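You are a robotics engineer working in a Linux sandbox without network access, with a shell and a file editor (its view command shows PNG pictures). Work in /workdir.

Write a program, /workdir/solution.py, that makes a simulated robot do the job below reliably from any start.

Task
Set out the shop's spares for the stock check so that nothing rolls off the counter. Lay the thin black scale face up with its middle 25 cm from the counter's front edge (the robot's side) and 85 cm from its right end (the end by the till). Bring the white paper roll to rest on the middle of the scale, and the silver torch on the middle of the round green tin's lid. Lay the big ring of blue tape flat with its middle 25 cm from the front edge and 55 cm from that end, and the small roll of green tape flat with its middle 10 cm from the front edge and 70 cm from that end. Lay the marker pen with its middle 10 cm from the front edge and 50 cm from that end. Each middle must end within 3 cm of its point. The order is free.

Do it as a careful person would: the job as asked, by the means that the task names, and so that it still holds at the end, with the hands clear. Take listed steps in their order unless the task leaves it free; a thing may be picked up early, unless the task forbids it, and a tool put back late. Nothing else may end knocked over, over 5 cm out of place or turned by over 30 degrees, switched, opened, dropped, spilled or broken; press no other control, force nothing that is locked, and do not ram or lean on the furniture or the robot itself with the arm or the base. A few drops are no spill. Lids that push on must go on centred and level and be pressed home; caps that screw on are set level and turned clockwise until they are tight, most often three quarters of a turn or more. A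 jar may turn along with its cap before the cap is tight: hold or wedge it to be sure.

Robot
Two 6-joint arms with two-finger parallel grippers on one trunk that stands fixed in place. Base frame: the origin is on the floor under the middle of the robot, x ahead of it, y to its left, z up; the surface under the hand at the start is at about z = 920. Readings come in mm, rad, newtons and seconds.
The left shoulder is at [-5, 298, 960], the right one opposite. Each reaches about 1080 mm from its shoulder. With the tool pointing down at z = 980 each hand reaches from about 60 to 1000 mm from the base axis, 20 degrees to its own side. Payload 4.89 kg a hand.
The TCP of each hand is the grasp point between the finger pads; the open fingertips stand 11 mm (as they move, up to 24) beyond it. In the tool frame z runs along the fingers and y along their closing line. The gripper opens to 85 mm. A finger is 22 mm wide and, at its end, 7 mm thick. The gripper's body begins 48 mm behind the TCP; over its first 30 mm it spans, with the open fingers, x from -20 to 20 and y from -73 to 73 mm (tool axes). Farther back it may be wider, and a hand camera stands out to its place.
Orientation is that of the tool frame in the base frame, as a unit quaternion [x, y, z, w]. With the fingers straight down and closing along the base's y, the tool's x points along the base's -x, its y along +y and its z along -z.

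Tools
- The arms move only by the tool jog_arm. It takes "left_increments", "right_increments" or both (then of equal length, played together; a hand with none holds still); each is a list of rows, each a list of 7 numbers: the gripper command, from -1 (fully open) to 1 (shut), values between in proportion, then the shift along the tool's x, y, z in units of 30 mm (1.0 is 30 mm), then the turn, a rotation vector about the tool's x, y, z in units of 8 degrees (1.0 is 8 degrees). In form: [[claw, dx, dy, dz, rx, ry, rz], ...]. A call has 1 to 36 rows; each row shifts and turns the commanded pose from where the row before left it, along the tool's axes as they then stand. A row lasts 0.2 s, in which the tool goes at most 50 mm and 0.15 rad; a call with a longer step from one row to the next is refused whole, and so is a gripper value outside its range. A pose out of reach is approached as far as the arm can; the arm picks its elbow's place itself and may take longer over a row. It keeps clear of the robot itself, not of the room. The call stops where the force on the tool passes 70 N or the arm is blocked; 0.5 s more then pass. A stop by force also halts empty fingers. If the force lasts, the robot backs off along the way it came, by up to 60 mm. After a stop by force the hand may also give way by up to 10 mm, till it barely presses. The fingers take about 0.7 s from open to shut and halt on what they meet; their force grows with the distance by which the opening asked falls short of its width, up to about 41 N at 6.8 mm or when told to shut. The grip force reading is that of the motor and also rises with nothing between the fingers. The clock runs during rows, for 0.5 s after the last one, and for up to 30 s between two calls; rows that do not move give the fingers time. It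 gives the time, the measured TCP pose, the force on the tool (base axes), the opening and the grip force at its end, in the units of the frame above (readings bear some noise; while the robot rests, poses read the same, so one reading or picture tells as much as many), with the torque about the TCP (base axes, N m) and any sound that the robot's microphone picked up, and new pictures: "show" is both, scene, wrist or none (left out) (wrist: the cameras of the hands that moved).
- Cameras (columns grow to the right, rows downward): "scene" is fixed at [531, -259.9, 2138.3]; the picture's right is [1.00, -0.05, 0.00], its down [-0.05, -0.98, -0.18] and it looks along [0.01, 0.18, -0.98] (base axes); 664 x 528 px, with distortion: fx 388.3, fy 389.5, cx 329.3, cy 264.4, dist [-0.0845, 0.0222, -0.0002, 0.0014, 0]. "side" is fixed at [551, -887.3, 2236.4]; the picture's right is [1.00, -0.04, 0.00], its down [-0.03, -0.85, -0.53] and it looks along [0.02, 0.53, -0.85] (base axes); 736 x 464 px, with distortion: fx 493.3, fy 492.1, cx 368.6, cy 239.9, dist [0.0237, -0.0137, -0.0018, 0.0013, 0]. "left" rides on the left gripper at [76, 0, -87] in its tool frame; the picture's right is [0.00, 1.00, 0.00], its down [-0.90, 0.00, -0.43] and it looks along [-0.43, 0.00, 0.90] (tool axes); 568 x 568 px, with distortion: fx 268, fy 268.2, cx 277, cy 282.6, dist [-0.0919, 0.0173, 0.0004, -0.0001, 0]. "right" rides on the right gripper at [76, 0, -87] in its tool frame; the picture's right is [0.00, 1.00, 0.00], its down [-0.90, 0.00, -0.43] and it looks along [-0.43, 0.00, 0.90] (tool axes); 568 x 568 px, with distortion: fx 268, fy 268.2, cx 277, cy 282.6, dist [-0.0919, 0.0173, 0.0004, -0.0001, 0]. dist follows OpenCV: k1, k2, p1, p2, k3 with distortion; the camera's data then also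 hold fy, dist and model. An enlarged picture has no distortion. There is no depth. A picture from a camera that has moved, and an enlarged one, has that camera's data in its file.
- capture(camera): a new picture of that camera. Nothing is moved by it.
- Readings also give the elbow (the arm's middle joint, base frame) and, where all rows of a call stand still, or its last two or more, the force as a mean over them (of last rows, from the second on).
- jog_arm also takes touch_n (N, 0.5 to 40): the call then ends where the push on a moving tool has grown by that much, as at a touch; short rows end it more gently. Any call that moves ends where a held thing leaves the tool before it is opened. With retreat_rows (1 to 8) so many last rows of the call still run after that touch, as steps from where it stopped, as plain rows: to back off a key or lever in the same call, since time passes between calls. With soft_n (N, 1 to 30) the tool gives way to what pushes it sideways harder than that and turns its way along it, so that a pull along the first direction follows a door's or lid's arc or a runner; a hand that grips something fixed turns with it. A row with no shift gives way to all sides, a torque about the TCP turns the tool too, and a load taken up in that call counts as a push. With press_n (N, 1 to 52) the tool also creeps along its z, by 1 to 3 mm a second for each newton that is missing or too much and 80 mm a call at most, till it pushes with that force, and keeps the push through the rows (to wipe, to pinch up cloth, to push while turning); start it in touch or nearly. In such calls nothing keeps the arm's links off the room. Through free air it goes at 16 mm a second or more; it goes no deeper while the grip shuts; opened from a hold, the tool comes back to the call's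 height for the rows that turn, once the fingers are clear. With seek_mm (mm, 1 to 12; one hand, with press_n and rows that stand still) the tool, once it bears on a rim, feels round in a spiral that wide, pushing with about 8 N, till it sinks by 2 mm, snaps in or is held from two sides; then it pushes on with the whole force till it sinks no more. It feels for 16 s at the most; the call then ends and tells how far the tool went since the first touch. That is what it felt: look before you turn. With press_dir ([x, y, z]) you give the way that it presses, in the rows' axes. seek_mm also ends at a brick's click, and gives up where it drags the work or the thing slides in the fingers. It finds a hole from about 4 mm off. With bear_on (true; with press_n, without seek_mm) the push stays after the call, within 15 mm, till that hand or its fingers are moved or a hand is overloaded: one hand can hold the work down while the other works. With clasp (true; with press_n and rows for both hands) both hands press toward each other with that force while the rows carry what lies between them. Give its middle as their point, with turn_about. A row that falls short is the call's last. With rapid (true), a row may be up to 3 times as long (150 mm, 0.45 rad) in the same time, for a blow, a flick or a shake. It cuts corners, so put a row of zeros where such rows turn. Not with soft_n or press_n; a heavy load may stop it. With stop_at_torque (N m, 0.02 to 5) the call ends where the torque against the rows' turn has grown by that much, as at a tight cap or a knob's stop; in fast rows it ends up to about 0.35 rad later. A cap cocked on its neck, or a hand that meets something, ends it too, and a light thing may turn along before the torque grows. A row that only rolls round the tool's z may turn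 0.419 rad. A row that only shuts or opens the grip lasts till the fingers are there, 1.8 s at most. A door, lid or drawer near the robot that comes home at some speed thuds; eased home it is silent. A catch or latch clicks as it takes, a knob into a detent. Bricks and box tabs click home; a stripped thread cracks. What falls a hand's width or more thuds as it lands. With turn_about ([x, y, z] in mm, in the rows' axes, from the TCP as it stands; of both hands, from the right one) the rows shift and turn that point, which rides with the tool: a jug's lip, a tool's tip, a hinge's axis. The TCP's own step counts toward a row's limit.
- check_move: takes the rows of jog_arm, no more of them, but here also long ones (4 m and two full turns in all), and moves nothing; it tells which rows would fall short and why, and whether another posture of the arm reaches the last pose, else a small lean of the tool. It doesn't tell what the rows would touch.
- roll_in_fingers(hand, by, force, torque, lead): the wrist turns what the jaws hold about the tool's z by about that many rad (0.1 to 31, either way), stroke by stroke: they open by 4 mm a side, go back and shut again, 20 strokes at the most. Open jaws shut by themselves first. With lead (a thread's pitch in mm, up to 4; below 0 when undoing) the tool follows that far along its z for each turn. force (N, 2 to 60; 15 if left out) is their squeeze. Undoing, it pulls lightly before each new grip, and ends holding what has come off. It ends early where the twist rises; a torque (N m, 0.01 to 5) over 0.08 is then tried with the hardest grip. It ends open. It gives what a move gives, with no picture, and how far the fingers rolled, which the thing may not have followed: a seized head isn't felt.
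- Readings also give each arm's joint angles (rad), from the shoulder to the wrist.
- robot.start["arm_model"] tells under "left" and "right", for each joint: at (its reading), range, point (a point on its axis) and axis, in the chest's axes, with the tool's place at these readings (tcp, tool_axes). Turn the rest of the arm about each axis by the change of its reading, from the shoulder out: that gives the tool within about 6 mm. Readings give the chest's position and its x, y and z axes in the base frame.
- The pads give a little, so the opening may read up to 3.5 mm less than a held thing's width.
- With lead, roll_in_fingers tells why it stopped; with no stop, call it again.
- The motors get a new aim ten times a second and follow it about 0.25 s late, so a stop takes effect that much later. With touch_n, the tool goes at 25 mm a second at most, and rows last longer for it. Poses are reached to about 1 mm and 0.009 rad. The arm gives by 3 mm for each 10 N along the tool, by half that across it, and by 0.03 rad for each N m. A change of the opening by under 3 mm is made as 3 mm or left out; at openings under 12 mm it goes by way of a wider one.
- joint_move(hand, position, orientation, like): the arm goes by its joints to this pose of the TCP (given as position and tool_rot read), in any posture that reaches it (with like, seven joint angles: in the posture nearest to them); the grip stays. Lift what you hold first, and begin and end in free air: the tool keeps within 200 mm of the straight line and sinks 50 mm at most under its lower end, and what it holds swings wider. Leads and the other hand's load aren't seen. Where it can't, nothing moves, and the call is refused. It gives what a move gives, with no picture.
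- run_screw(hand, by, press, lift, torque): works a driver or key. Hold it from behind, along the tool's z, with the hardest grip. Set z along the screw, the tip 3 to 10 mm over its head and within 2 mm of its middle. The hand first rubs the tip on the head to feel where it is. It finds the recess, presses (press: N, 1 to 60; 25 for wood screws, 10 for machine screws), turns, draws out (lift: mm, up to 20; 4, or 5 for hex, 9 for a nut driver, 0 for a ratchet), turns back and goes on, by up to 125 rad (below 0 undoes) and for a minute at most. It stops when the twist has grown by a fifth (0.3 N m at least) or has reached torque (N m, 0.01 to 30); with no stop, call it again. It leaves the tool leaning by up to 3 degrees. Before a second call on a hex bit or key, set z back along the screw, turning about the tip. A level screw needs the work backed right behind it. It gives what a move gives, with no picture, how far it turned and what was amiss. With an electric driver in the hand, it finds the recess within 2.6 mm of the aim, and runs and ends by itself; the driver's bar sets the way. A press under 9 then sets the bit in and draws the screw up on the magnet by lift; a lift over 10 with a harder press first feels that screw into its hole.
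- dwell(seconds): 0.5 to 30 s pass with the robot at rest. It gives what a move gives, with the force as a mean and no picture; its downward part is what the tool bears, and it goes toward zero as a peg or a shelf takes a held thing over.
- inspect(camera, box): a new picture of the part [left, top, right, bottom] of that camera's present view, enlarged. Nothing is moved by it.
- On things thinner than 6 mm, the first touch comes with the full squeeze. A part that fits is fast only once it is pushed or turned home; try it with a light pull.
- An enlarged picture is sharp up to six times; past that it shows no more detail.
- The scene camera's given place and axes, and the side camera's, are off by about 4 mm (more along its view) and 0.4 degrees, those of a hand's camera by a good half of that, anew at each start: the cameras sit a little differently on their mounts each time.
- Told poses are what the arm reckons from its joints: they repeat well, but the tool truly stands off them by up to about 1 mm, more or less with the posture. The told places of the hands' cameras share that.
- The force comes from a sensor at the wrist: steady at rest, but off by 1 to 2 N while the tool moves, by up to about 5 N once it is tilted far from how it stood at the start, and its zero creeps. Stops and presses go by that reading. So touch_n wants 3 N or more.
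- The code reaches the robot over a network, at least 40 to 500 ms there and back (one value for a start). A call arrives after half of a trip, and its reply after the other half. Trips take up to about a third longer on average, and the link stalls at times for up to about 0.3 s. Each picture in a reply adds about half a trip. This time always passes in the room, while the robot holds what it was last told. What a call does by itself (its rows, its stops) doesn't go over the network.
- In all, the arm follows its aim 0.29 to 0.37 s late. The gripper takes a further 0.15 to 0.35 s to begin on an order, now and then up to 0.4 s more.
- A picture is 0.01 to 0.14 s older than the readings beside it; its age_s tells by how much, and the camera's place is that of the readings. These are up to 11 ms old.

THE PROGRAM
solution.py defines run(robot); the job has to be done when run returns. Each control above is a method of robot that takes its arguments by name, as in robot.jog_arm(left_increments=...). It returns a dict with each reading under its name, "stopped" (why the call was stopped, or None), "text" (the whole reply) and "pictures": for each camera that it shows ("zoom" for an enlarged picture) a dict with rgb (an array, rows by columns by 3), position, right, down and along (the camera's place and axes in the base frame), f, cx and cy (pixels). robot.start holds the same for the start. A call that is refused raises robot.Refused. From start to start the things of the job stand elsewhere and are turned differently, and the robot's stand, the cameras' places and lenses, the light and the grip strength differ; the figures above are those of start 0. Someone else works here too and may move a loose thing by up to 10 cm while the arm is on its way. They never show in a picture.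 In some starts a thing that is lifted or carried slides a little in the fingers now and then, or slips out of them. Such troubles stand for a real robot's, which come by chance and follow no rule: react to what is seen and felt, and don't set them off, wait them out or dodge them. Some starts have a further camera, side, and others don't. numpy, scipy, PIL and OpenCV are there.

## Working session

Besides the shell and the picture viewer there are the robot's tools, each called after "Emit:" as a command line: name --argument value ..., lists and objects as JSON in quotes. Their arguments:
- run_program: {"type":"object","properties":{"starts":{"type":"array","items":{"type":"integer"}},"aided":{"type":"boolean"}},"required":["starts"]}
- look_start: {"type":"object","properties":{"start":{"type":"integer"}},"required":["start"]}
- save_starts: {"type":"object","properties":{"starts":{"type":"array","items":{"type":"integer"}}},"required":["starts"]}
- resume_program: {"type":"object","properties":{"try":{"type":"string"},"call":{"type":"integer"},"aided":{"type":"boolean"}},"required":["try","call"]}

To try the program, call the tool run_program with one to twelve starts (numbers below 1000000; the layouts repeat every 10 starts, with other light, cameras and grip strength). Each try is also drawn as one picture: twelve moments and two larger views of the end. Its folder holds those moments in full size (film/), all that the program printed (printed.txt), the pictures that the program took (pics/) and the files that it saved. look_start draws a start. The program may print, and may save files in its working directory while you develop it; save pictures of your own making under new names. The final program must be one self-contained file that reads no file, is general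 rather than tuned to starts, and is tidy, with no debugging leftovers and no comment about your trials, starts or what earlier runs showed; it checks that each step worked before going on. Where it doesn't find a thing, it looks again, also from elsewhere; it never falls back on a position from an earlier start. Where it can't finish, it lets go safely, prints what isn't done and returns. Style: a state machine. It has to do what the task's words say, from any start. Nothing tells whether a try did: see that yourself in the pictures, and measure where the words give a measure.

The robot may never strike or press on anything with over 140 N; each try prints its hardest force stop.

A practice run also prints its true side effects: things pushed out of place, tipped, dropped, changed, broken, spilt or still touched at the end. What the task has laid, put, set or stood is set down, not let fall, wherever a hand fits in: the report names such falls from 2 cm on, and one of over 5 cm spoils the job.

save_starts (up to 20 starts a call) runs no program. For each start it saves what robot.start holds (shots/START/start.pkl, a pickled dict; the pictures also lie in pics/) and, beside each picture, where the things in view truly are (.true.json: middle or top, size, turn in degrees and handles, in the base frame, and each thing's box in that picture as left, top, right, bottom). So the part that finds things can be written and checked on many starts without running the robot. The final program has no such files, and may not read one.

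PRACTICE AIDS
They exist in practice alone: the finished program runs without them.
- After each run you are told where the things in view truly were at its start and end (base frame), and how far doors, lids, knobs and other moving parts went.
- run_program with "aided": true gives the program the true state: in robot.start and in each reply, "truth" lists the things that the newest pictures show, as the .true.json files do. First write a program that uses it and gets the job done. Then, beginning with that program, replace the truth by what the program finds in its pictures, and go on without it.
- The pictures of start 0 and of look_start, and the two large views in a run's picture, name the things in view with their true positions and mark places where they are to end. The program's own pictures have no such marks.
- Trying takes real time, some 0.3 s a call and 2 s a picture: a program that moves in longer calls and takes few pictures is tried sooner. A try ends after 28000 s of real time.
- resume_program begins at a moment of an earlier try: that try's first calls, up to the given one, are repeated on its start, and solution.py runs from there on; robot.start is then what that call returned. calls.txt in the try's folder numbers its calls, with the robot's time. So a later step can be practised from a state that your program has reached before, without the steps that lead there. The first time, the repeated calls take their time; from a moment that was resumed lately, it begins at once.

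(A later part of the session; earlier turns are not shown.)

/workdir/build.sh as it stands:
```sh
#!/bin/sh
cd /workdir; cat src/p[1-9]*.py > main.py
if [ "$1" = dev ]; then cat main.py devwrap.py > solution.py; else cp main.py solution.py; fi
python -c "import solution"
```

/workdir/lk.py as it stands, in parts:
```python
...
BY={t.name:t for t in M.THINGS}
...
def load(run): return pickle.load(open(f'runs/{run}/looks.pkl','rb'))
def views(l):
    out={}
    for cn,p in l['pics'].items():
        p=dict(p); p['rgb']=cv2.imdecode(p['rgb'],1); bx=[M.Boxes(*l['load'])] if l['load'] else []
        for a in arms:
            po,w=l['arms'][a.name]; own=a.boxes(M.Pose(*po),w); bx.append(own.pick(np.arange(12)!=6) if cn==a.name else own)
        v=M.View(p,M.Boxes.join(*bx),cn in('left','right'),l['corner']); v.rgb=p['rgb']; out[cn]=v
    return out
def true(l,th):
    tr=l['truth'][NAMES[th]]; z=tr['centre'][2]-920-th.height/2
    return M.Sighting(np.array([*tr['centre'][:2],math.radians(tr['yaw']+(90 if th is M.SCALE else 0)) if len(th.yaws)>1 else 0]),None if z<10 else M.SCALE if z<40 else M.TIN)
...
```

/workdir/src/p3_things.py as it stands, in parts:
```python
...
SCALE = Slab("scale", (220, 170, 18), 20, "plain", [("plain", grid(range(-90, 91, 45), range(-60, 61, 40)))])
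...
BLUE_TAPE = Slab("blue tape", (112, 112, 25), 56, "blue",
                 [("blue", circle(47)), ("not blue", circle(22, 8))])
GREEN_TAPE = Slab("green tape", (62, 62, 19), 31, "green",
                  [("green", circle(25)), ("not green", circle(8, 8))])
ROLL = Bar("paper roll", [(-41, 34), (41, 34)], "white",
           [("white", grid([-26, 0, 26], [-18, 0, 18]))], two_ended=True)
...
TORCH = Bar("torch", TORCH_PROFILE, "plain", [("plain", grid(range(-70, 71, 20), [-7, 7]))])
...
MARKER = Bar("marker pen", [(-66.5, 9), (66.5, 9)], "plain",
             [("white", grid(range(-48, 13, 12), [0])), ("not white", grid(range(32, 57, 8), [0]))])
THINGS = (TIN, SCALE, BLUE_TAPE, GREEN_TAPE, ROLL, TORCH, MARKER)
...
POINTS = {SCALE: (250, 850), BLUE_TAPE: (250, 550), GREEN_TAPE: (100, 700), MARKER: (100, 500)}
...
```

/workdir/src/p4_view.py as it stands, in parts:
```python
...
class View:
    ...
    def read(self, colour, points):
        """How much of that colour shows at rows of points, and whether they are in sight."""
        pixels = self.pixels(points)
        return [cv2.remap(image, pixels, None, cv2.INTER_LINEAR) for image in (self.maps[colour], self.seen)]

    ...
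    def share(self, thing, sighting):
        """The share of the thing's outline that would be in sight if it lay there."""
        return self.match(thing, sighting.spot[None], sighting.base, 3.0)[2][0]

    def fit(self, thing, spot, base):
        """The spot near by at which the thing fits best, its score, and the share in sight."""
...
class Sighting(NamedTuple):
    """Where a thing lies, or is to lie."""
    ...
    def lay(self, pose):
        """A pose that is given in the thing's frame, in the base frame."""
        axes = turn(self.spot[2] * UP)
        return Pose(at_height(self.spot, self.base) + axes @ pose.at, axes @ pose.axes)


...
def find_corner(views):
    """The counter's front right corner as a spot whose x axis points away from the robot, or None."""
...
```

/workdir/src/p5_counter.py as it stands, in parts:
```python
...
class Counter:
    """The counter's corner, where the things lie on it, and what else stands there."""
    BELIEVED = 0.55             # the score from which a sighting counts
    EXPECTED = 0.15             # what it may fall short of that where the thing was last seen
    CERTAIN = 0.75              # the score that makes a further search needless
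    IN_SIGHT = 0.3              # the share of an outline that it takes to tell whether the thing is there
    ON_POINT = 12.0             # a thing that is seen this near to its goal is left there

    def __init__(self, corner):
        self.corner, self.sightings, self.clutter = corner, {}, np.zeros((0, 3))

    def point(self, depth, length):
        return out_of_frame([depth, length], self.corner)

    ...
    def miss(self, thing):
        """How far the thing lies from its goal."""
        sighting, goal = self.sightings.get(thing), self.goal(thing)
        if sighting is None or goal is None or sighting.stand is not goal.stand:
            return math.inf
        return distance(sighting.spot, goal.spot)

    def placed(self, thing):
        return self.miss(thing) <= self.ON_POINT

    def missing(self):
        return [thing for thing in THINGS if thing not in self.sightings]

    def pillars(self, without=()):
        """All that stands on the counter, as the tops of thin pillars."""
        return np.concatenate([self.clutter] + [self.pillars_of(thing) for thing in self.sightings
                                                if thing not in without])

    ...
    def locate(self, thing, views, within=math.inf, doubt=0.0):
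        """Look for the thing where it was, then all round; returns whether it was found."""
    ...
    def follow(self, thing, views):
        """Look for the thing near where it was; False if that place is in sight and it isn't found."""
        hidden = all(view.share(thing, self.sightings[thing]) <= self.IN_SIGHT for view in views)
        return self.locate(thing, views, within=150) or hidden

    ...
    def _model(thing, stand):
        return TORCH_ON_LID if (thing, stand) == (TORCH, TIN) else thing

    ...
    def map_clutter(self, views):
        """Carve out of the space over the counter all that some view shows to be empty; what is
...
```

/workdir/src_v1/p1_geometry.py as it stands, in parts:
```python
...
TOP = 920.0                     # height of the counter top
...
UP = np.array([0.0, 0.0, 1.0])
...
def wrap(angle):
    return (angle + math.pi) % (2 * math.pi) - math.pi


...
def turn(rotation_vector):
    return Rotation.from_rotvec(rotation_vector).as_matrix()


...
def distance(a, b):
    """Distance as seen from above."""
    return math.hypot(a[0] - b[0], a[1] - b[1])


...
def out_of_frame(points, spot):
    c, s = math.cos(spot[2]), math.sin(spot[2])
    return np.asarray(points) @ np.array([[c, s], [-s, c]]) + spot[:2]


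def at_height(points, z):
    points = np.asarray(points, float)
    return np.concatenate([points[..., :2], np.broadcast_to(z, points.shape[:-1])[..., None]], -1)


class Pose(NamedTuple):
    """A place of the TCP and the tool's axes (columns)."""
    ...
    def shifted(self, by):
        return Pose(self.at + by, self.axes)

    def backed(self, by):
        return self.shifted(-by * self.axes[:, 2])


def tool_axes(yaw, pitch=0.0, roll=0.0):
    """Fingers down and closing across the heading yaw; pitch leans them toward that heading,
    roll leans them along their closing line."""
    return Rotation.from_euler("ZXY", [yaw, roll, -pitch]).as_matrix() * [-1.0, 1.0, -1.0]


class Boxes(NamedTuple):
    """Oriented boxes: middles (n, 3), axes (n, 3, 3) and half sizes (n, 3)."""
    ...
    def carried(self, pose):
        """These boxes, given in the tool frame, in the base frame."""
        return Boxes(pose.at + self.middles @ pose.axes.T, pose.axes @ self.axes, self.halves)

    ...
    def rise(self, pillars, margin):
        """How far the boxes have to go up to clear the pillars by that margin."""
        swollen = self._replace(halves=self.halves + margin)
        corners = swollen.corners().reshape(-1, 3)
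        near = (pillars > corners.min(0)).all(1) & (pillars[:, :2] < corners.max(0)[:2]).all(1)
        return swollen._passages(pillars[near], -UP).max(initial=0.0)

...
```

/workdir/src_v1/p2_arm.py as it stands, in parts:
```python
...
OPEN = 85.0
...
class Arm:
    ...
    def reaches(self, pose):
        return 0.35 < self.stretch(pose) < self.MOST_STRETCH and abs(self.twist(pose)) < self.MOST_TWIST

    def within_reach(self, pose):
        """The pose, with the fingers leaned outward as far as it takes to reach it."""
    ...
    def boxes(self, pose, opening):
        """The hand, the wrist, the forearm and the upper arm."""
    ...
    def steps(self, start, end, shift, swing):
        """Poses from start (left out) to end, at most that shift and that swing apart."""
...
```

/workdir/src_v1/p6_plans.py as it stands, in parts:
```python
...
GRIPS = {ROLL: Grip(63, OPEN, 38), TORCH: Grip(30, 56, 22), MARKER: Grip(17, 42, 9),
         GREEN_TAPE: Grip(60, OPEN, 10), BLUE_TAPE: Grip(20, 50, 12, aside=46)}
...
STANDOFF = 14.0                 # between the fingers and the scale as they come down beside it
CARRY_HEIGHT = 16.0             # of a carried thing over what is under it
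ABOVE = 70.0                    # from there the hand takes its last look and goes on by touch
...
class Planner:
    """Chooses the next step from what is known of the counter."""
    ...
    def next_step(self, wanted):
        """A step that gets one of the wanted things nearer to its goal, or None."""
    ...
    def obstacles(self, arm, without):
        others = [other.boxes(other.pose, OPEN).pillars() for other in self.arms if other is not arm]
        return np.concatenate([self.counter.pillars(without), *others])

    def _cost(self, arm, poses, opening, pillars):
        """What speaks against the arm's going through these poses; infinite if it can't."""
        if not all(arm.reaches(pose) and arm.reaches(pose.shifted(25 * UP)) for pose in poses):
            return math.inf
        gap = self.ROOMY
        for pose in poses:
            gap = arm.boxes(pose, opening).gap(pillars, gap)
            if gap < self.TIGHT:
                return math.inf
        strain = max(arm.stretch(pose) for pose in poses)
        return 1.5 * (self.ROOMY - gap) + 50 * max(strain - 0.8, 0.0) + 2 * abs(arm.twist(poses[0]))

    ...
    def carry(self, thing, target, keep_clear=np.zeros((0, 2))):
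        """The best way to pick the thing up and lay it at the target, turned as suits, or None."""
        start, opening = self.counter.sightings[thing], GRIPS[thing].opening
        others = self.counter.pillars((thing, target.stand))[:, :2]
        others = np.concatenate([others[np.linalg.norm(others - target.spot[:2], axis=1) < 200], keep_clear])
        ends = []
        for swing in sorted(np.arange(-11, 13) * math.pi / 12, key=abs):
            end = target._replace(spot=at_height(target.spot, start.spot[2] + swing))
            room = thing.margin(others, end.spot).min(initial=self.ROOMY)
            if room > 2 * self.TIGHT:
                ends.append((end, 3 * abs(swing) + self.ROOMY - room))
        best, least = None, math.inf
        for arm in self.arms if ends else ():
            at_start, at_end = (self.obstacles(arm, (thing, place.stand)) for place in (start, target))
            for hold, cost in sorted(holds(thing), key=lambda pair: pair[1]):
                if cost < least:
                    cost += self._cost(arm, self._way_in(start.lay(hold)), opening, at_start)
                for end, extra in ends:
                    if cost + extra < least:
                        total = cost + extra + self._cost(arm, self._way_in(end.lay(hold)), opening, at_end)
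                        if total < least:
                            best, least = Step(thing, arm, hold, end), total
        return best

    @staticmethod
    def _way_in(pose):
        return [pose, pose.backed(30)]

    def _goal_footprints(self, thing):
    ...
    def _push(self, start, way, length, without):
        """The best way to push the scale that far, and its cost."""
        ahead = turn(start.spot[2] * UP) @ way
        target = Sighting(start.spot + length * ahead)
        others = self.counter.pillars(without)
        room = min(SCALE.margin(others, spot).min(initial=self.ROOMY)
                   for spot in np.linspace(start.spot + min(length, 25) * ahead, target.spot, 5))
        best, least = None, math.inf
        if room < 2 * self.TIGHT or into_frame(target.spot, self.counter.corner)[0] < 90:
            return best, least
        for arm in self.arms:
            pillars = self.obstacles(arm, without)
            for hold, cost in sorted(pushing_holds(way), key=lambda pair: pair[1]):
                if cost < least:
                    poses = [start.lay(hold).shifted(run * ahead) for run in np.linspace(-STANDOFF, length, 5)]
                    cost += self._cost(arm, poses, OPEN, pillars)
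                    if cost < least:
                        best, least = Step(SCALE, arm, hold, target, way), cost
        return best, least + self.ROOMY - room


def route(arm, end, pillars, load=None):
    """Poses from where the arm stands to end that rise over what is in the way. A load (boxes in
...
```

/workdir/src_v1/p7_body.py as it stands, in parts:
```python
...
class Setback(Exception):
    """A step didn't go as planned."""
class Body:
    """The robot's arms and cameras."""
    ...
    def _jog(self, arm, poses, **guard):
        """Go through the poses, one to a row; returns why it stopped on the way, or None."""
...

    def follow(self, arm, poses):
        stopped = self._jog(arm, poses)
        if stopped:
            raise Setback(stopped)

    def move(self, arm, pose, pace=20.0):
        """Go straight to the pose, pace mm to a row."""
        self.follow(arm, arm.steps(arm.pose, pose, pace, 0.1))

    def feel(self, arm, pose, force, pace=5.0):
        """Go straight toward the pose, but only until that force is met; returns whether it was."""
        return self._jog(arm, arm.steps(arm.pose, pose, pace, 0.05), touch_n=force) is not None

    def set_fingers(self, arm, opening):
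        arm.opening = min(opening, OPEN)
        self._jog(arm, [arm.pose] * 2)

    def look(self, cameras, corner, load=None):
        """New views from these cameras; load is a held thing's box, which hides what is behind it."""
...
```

```bash
cd /workdir; ./build.sh dev; cat > t15.py <<'E'
from lk import *
import glob,os,sys,collections
R=collections.defaultdict(list)
for d in sorted(glob.glob('runs/'+sys.argv[1])):
    if not os.path.exists(d+'/looks.pkl'): continue
    L=load(d[5:]); cnt=collections.Counter()
    for i,l in enumerate(L):
        if l['state'] in sys.argv[2:]:
            th=BY[l['thing']]; cnt[th]+=1
            if cnt[th]>4: continue
            s=true(l,th); m=M.Counter._model(th,s.stand)
            for cn,v in views(l).items():
                sp,sc,se=v.fit(m,s.spot,s.base)
                R[l['state'],th.name].append('%.2f/%.2f/%.0f'%(v.share(m,s),sc,np.hypot(*(sp-s.spot)[:2])))
for k,v in R.items(): print(k,*v)
E
python t15.py '00[67]_*' GRASP APPROACH SET_DOWN PUSH
```

```text
('APPROACH', 'torch') 1.00/0.90/4 1.00/0.96/3 1.00/0.88/3 1.00/0.78/2 1.00/0.88/4 1.00/0.68/2 1.00/0.79/5 1.00/0.76/4 1.00/0.93/1 1.00/0.91/1 1.00/0.93/5 1.00/0.79/4 1.00/0.79/4 1.00/0.76/3 1.00/0.75/3 1.00/0.79/3 1.00/0.88/4 1.00/0.79/3 1.00/0.82/4 1.00/0.82/4 1.00/0.90/2 1.00/0.96/2 1.00/0.83/3 1.00/0.72/4 1.00/0.82/3 1.00/0.73/3 1.00/0.79/5 1.00/0.70/4
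('SET_DOWN', 'torch') 1.00/0.99/3 1.00/0.94/6 1.00/0.94/1 1.00/0.64/5 1.00/0.72/2 1.00/0.65/5 1.00/0.89/5 1.00/0.98/3 1.00/0.98/4 1.00/0.87/7 1.00/0.94/5
('APPROACH', 'scale') 1.00/0.91/1 0.64/0.96/1 1.00/0.92/1 1.00/0.94/2 0.42/0.91/1 1.00/0.90/3 1.00/0.96/5 0.29/0.88/8 1.00/0.90/4 0.61/0.92/4 1.00/0.92/4 1.00/0.96/2 0.30/0.87/7 1.00/0.91/1 1.00/0.70/2 0.27/0.91/7 1.00/0.69/2 0.28/0.92/8 1.00/0.85/2 0.26/0.92/9 1.00/0.89/1 0.26/0.91/8 1.00/0.91/2 0.42/0.93/3 1.00/0.94/3 1.00/0.91/2 0.30/0.85/8 1.00/0.91/1 1.00/0.75/3 0.64/0.63/7 1.00/0.93/1 1.00/0.94/2 0.30/0.86/6 1.00/0.90/3 1.00/0.76/3 0.30/0.85/8 1.00/0.90/2 1.00/0.93/1 0.29/0.88/9 1.00/0.85/3
('PUSH', 'scale') 1.00/0.90/1 1.00/0.96/2 1.00/0.97/5 1.00/0.89/3 1.00/0.96/2 1.00/0.85/2 1.00/0.91/2 1.00/0.81/3 1.00/0.94/2 1.00/0.71/3 1.00/0.93/1
('APPROACH', 'paper roll') 1.00/0.97/2 1.00/0.97/2 1.00/0.96/3 1.00/0.95/3 1.00/0.97/5 1.00/0.97/5 1.00/0.97/6 1.00/0.97/5 1.00/0.96/0 1.00/0.97/0 1.00/0.96/3 1.00/0.91/3
('SET_DOWN', 'paper roll') 1.00/0.97/2 1.00/0.96/4 1.00/0.97/1 1.00/0.96/2
('APPROACH', 'green tape') 1.00/0.97/2 1.00/0.97/2 1.00/0.97/4 1.00/0.97/4 1.00/0.97/5 1.00/0.97/5 1.00/0.97/4 1.00/0.97/4 1.00/0.97/2 1.00/0.97/2 1.00/0.97/0 1.00/0.97/1 1.00/0.97/3 1.00/0.97/3 1.00/0.97/2 1.00/0.97/2 1.00/0.97/1 1.00/0.97/1 1.00/0.97/1 1.00/0.97/2 1.00/0.97/2 1.00/0.97/3 1.00/0.94/2 1.00/0.97/4 1.00/0.97/4 1.00/0.97/2 1.00/0.97/2 1.00/0.97/2 1.00/0.97/2
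('SET_DOWN', 'green tape') 1.00/0.97/2 1.00/0.97/3 1.00/0.94/5 1.00/0.97/1 1.00/0.97/2 1.00/0.97/2 1.00/0.97/1 1.00/0.94/2 1.00/0.97/4 1.00/0.97/2 1.00/0.97/2
('APPROACH', 'blue tape') 1.00/0.97/1 0.89/0.96/2 1.00/0.97/4 0.87/0.94/4 1.00/0.97/4 0.88/0.90/5 1.00/0.97/2 0.88/0.96/2 1.00/0.97/1 0.88/0.96/1 1.00/0.97/2 0.89/0.96/3 1.00/0.97/2 0.88/0.95/2 1.00/0.97/1 0.88/0.96/1 1.00/0.97/2 0.89/0.96/1 1.00/0.97/2 0.88/0.96/3 1.00/0.97/2 1.00/0.97/4 0.88/0.96/5 1.00/0.97/2 0.88/0.96/2 1.00/0.97/2 0.89/0.93/2
('SET_DOWN', 'blue tape') 1.00/0.97/2 1.00/0.97/3 1.00/0.97/4 1.00/0.97/2 1.00/0.97/0 1.00/0.97/3 1.00/0.97/2 1.00/0.97/1 1.00/0.97/1 1.00/0.97/4 1.00/0.97/2 1.00/0.97/2
('APPROACH', 'marker pen') 1.00/0.95/3 1.00/0.96/2 1.00/0.96/4 1.00/0.95/3 1.00/0.94/4 1.00/0.92/4 1.00/0.94/4 1.00/0.84/4 1.00/0.96/3 1.00/0.96/3 1.00/0.95/2 1.00/0.82/2 1.00/0.93/4 1.00/0.94/4 1.00/0.95/3 1.00/0.72/2 1.00/0.93/2 1.00/0.94/2 1.00/0.95/1 1.00/0.80/1 1.00/0.91/2 1.00/0.86/2 1.00/0.95/5 1.00/0.89/4 1.00/0.96/3 1.00/0.95/3 1.00/0.95/4 1.00/0.91/4
('SET_DOWN', 'marker pen') 1.00/0.92/4 1.00/0.95/4 1.00/0.94/3 1.00/0.95/2 1.00/0.95/4 1.00/0.93/2 1.00/0.94/2 1.00/0.93/1 1.00/0.91/2 1.00/0.92/5 1.00/0.94/2 1.00/0.94/4
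('GRASP', 'torch') 0.66/0.95/2 0.65/0.93/3 0.66/0.84/3 0.63/0.90/3 0.74/0.91/3 0.66/0.79/2 0.66/0.85/2 0.66/0.83/6 0.66/0.81/3 0.72/0.73/2
('GRASP', 'blue tape') 0.73/0.94/1 0.73/0.94/1 0.72/0.94/4 0.73/0.94/2 0.75/0.93/1 0.72/0.94/1 0.73/0.67/4 0.71/0.88/5 0.73/0.94/3 0.71/0.90/2
('GRASP', 'marker pen') 0.84/0.90/3 0.84/0.69/1 0.84/0.95/3 0.84/0.08/1 0.84/0.94/1 0.84/0.14/1 0.84/0.92/1 0.84/0.08/2 0.84/0.83/2 0.84/0.36/2
('GRASP', 'green tape') 1.00/0.96/2 0.99/0.96/3 1.00/0.96/2 1.00/0.96/1 0.97/0.96/2 0.99/0.96/6 0.99/0.96/5 0.98/0.96/2 1.00/0.96/2
('GRASP', 'paper roll') 0.51/0.92/0 0.42/0.61/3
```

```bash
cd /workdir; python - <<'E'
def sub(f,a,b):
    s=open(f).read(); assert s.count(a)==1,(f,a,s.count(a)); open(f,'w').write(s.replace(a,b))
sub('src/p5_counter.py','IN_SIGHT = 0.3  ','IN_SIGHT = 0.2  ')
f='src/p6_plans.py'
sub(f,'''        if not all(arm.reaches(pose) and arm.reaches(pose.shifted(25 * UP)) for pose in poses):
''','''        if not all(arm.reaches(pose) for pose in poses):
''')
sub(f,"self._way_in(start.lay(hold))","self._way_in(arm, start.lay(hold))")
sub(f,"self._way_in(end.lay(hold))","self._way_in(arm, end.lay(hold))")
sub(f,'''    def _way_in(pose):
        return [pose, pose.backed(30)]
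''','''    def _way_in(arm, pose):
        return [pose, pose.shifted(30 * UP), pose.backed(35), arm.within_reach(pose.backed(ABOVE))]
''')
sub(f,'''                    cost += self._cost(arm, poses, OPEN, pillars)
''','''                    cost += self._cost(arm, poses + [poses[0].shifted(30 * UP)], OPEN, pillars)
''')
f='src/p7_body.py'
sub(f,'''    def follow(self, arm, poses):
        stopped = self._jog(arm, poses)
''','''    def follow(self, arm, poses, **guard):
        stopped = self._jog(arm, poses, **guard)
''')
E
cat > src/p8_job.py <<'E'
# ---------------------------------------------------------------- the job

class State(Enum):
    FIND_COUNTER = auto()
    SURVEY = auto()
    SEARCH = auto()
    CHOOSE = auto()
    APPROACH = auto()
    PUSH = auto()
    GRASP = auto()
    CARRY = auto()
    SET_DOWN = auto()
    RECOVER = auto()
    FINISH = auto()


class Job:
    """The state machine: each state is the method of that name, which returns the next state."""
    ORDER = (TORCH, SCALE, ROLL, GREEN_TAPE, BLUE_TAPE, MARKER)
    MOST_STEPS = {thing: 14 if thing is SCALE else 8 for thing in ORDER}
    MOST_SETBACKS = 25
    FIRST_LOOK = np.array([480.0, -790.0, 0.0])     # ahead and to the right: the corner is sought from there
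    OVERVIEW = tool_axes(0.0, 0.26)

    def __init__(self, robot):
        self.robot, self.body = robot, Body(robot)
        self.counter = Counter(self.FIRST_LOOK)
        self.planner = Planner(self.counter, self.body.arms)
        self.steps, self.setbacks, self.doubted = Tally(), 0, set()
        self.step = self.origin = self.overview = None

    def run(self):
        state = State.FIND_COUNTER
        while state is not State.FINISH:
            try:
                state = getattr(self, state.name.lower())()
            except (Setback, self.robot.Refused) as trouble:
                print(f"{state.name}: {trouble}")
                self.setbacks += 1
                state = State.RECOVER if self.setbacks < self.MOST_SETBACKS else State.FINISH
        self.finish()

    # ---- finding things

    def find_counter(self):
        """Find the front edge and the right end from above, then measure the corner from close by."""
        body, counter = self.body, self.counter
        for shift in ((0, 0), (-100, -150), (100, -250)):
            self.stand_over(*shift)
            views = body.look(("left", "right"), counter.corner)
            corner = find_corner(views)
            if corner is None:
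                continue
            self.travel(body.right, Pose(at_height(out_of_frame([90, 170], corner), TOP + 300), tool_axes(0.0)))
            corner = find_corner(views[:1] + body.look(["right"], corner))
            if corner is not None:
                counter.corner = corner
                return State.SURVEY
        print("The counter's edges were not found.")
        return State.FINISH

    def survey(self):
        """Find every thing from above, and map what else stands on the counter."""
        counter = self.counter
        self.stand_over(0, 0)
        self.overview = self.body.look(Body.CAMERAS, counter.corner)
        for thing in THINGS:
            if not counter.locate(thing, self.overview):
                counter.sightings.pop(thing, None)
        counter.map_clutter(self.overview)
        return State.SEARCH if counter.missing() else State.CHOOSE

    def search(self):
        """Look from other places for what the survey didn't find."""
        counter = self.counter
        for shift, doubt in (((130, 170), 0.0), ((130, -170), 0.0), ((-30, 0), 0.12)):
            if counter.missing():
                self.stand_over(*shift, height=390)
                views = self.body.look(("left", "right"), counter.corner)
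                for thing in counter.missing():
                    counter.locate(thing, views, doubt=doubt)
        self.stand_over(0, 0)
        counter.map_clutter(self.overview)
        return State.CHOOSE

    def choose(self):
        movable = [thing for thing in self.ORDER if self.steps[thing] < self.MOST_STEPS[thing]]
        self.step = self.planner.next_step([thing for thing in movable if not self.counter.placed(thing)])
        if self.step is None or self.step.thing not in movable:
            return State.FINISH
        self.steps[self.step.thing] += 1
        return State.APPROACH

    # ---- handling things

    def approach(self):
        """Come down to the thing in two stages, and see at each that it still lies as it did."""
        thing, arm, hold, _, way = self.step
        counter, planned = self.counter, self.counter.sightings[thing]
        was_placed = counter.placed(thing)
        self.body.set_fingers(arm, OPEN if thing is SCALE else GRIPS[thing].opening)
        self.hover(thing, planned.lay(hold).axes)
        self.expect(thing)
        self.check_unmoved(thing, planned)
        if counter.placed(thing) and not was_placed:
            return State.SURVEY
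        if thing is SCALE:
            self.travel(arm, counter.sightings[thing].lay(hold.shifted(ABOVE * UP - STANDOFF * way)))
        else:
            self.travel(arm, counter.sightings[thing].lay(hold.backed(ABOVE)))
        self.expect(thing)
        self.check_unmoved(thing, planned)
        return State.PUSH if thing is SCALE else State.GRASP

    def push(self):
        """Slide the scale ahead of the spread fingers."""
        _, arm, hold, target, way = self.step
        body, start = self.body, self.counter.sightings[SCALE]
        ahead = turn(start.spot[2] * UP) @ way
        length = (target.spot - start.spot) @ ahead
        beside = start.lay(hold).shifted(-STANDOFF * ahead)
        body.move(arm, beside.shifted(25 * UP), pace=15.0)
        self.look_last(SCALE)
        if body.feel(arm, beside, 4.0):
            raise Setback("the fingers met something beside the scale")
        blocked = body.feel(arm, beside.shifted((STANDOFF + length) * ahead), 20.0)
        pushed = max((arm.pose.at - beside.at) @ ahead - STANDOFF, 0.0)
        self.counter.sightings[SCALE] = Sighting(start.spot + pushed * ahead)
        body.move(arm, arm.pose.shifted(-8 * ahead), pace=4.0)
        if blocked:
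            raise Setback("the scale was hard to push")
        body.move(arm, arm.within_reach(arm.pose.shifted(ABOVE * UP)))
        self.hover(SCALE, beside.axes)
        self.look_at(SCALE)
        return State.SURVEY

    def grasp(self):
        """Lower the fingers round the thing by touch, shut them, and check what they hold by its width."""
        thing, arm, hold, *_ = self.step
        body, self.origin = self.body, self.counter.sightings[thing]
        pose = self.origin.lay(hold)
        body.move(arm, pose.backed(min(thing.height + 12, ABOVE - 5)), pace=15.0)
        if body.feel(arm, pose, 4.0):
            raise Setback(f"the fingers met something on their way down to the {thing.name}")
        self.look_last(thing)
        body.set_fingers(arm, 0.0)
        if not self.holding():
            raise Setback(f"the fingers shut to {arm.width:.0f} mm, which is not the {thing.name}")
        return State.CARRY

    def carry(self):
        """Carry the thing low to just above its target; if that is on a stand, see that it is still there."""
        thing, arm, hold, target, _ = self.step
        counter, load, going_back = self.counter, self.load(), target is self.origin
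        poses = route(arm, target.lay(hold).shifted(CARRY_HEIGHT * UP), self.planner.obstacles(arm, [thing]), load)
        self.body.follow(arm, poses, **({"touch_n": 10.0} if going_back else {}))
        if not self.holding():
            raise Setback(f"the {thing.name} slipped out of the fingers")
        if target.stand is None or going_back:
            return State.SET_DOWN
        self.expect(target.stand, load.carried(arm.pose))
        if target.stand in POINTS and counter.miss(target.stand) > 2 * counter.ON_POINT:
            raise Setback(f"the {target.stand.name} is off its point")
        middle = counter.sightings[target.stand].spot
        self.step = self.step._replace(target=target._replace(spot=at_height(middle, target.spot[2])))
        return State.CARRY if distance(middle, target.spot) > 15 else State.SET_DOWN

    def set_down(self):
        """Lower the thing until it is felt to rest, let go, and look at it."""
        thing, arm, hold, target, _ = self.step
        pose = target.lay(hold)
        self.body.move(arm, pose.shifted((CARRY_HEIGHT - 2) * UP), pace=8.0)
        landed = self.body.feel(arm, pose.shifted(-12 * UP), 3.0, pace=1.5)
        if not self.holding():
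            raise Setback(f"the {thing.name} slipped out of the fingers")
        if not landed:
            raise Setback(f"the {thing.name} met nothing to rest on")
        self.counter.sightings[thing] = target
        self.let_go()
        self.hover(thing, pose.axes)
        self.look_at(thing)
        return State.SURVEY

    def recover(self):
        """Take a thing that is still held back to where it was, or else get the hand clear."""
        if self.holding() and self.step.target is not self.origin:
            self.step = self.step._replace(target=self.origin)
            return State.CARRY
        self.clear_hand()
        return State.SURVEY if self.overview else State.FIND_COUNTER

    def finish(self):
        try:
            self.clear_hand()
        except (Setback, self.robot.Refused) as trouble:
            print(f"The hand may not be clear: {trouble}")
        undone = [thing for thing in self.ORDER if not self.counter.placed(thing)]
        for thing in undone:
            reason = "is not on its point" if thing in self.counter.sightings else "was not found"
            print(f"Not done: the {thing.name} {reason}.")
        if not undone:
            print("Done: all six things were seen on their points.")

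    # ---- getting about

    def travel(self, arm, pose):
        pose = arm.within_reach(pose)
        if np.linalg.norm(arm.pose.at - pose.at) > 5:
            self.body.follow(arm, route(arm, pose, self.counter.pillars()))

    def stand_over(self, deeper, along, height=460.0):
        """Bring both hands high over the counter, from where their cameras see all of it."""
        for arm, length in zip(self.body.arms, (1150, 420)):
            at = at_height(self.counter.point(100 + deeper, length + along), TOP + height)
            self.travel(arm, Pose(at, self.OVERVIEW))

    def hover(self, thing, axes):
        """Bring the working hand over the thing, from where its camera sees all of it."""
        arm, sighting = self.step.arm, self.counter.sightings[thing]
        pose = Pose(at_height(sighting.spot, sighting.base + thing.height), axes).backed(100 + 0.6 * thing.radius)
        pose = arm.within_reach(pose)
        self.travel(arm, pose.shifted(arm.boxes(pose, OPEN).rise(self.counter.pillars(), 30.0) * UP))

    # ---- looking from close by

    def look_at(self, thing, load=None):
        """Look at the thing, and at what it lies on, from the working hand; False if one is gone."""
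        views = self.body.look([self.step.arm.name], self.counter.corner, load)
        return all(self.counter.follow(each, views) for each in (self.counter.sightings[thing].stand, thing) if each)

    def expect(self, thing, load=None):
        """Give up the step if the thing is gone; if a new survey has found it since, that is believed."""
        if not self.look_at(thing, load) and thing not in self.doubted:
            self.doubted.add(thing)
            raise Setback(f"the {thing.name} is not where it was")

    def look_last(self, thing):
        """The fingers hide and shade too much for measuring now, but a thing that was moved still shows."""
        known = self.counter.sightings[thing]
        self.look_at(thing)
        self.check_unmoved(thing, known)
        self.counter.sightings[thing] = known

    def check_unmoved(self, thing, known):
        x, y, yaw = self.counter.sightings[thing].spot - known.spot
        if math.hypot(x, y) > 18 or abs(wrap(yaw)) > 0.2:
            raise Setback(f"the {thing.name} has shifted by {math.hypot(x, y):.0f} mm")

    # ---- holding and letting go

    def holding(self):
        step = self.step
        return step is not None and step.arm.opening == 0 and abs(step.arm.width - GRIPS[step.thing].width) < 6

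    def load(self):
        """The box of the held thing in the tool frame."""
        thing, _, hold, *_ = self.step
        middle = (thing.height / 2 * UP - hold.at) @ hold.axes
        return Boxes(middle[None], hold.axes.T[None], thing.size[None] / 2)

    def let_go(self):
        """Ease the grip first, so that a round thing comes to rest between the fingers."""
        arm = self.step.arm
        self.body.set_fingers(arm, arm.width + 5)
        self.body.set_fingers(arm, max(GRIPS[self.step.thing].opening, arm.width))
        self.body.move(arm, arm.within_reach(arm.pose.backed(ABOVE)), pace=12.0)

    def clear_hand(self):
        """Set down by touch what the fingers still hold, and lift the hand straight up."""
        if self.step is None:
            return
        arm = self.step.arm
        if arm.opening == 0 and arm.width > 5:
            if self.holding():
                self.body.feel(arm, Pose(at_height(arm.pose.at, TOP), arm.pose.axes), 3.0, pace=2.0)
            self.let_go()
        if arm.pose.at[2] < TOP + 180:
            self.body.move(arm, arm.within_reach(Pose(at_height(arm.pose.at, TOP + 200), arm.pose.axes)))
        self.step = None


def run(robot):
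    Job(robot).run()
E
./build.sh dev; cat t7.py
```

```text
# dry run of the planner with perfect execution
from t1 import *
import sys
np.set_printoptions(precision=2,suppress=True,linewidth=200)
store=pickle.load(open('my/store.pkl','rb'))
BY={t.name:t for t in M.THINGS}
def dry(c,S,cl,verbose=True,routes=True):
    C=M.Counter(c); C.clutter=cl
    for n,sp in S.items(): C.sightings[BY[n]]=M.Sighting(sp)
    def park():
        for a,l in zip(arms,(1150,420)): a.pose=a.within_reach(M.Pose(M.at_height(C.point(100,l),1380.),M.Job.OVERVIEW)); a.width=85
    P=M.Planner(C,arms); n=0
    for n in range(16):
        park(); t=time.time()
        st=P.next_step([th for th in M.Job.ORDER if not C.placed(th)])
        if st is None: break
        dt=time.time()-t
        a=st.arm; s0=C.sightings[st.thing]; p0=s0.lay(st.hold); p1=st.target.lay(st.hold)
        op=85 if st.thing is M.SCALE else M.GRIPS[st.thing].opening
        g=[a.boxes(p,op).gap(P.obstacles(a,(st.thing,s.stand)),40) for p,s in((p0,s0),(p1,st.target))]
        extra=''
        if st.way is None and routes:
            a.pose=p0; a.width=M.GRIPS[st.thing].width; J=M.Job.__new__(M.Job); J.step=st; t=time.time()
            R=M.route(a,p1.shifted(16*M.UP),P.obstacles(a,[st.thing]),J.load())
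            extra=f'rows {len(R)} maxrise {max(p.at[2] for p in R)-p0.at[2]:.0f} {time.time()-t:.1f}s'
        if verbose: print(f'   {st.thing.name:11s}{a.name:6s} to {M.into_frame(st.target.spot,c).round()} way {st.way} lean {math.acos(-p0.axes[2,2]):.2f} tw {a.twist(p0):.2f} {a.twist(p1):.2f} st {a.stretch(p0):.2f} {a.stretch(p1):.2f} gap {g[0]:.0f} {g[1]:.0f} z {p0.at[2]:.0f} {dt:.1f}s',extra)
        C.sightings[st.thing]=st.target
    return n,[th.name for th in M.Job.ORDER if not C.placed(th)]
if __name__=='__main__':
    for s,(c,S,cl) in store.items():
        print(s); print('  ',dry(c,S,cl))
```

```bash
cd /workdir; time python t7.py | grep -E "^ *\(|^[0-9]" | paste - - 
```

```text
20	   (7, [])
21	   (7, [])
22	   (7, [])
23	   (7, [])
24	   (7, [])
25	   (7, [])
26	   (7, [])
27	   (7, [])
28	   (7, [])
29	   (7, [])
real	0m43.604s
user	0m43.754s
sys	0m0.041s
```

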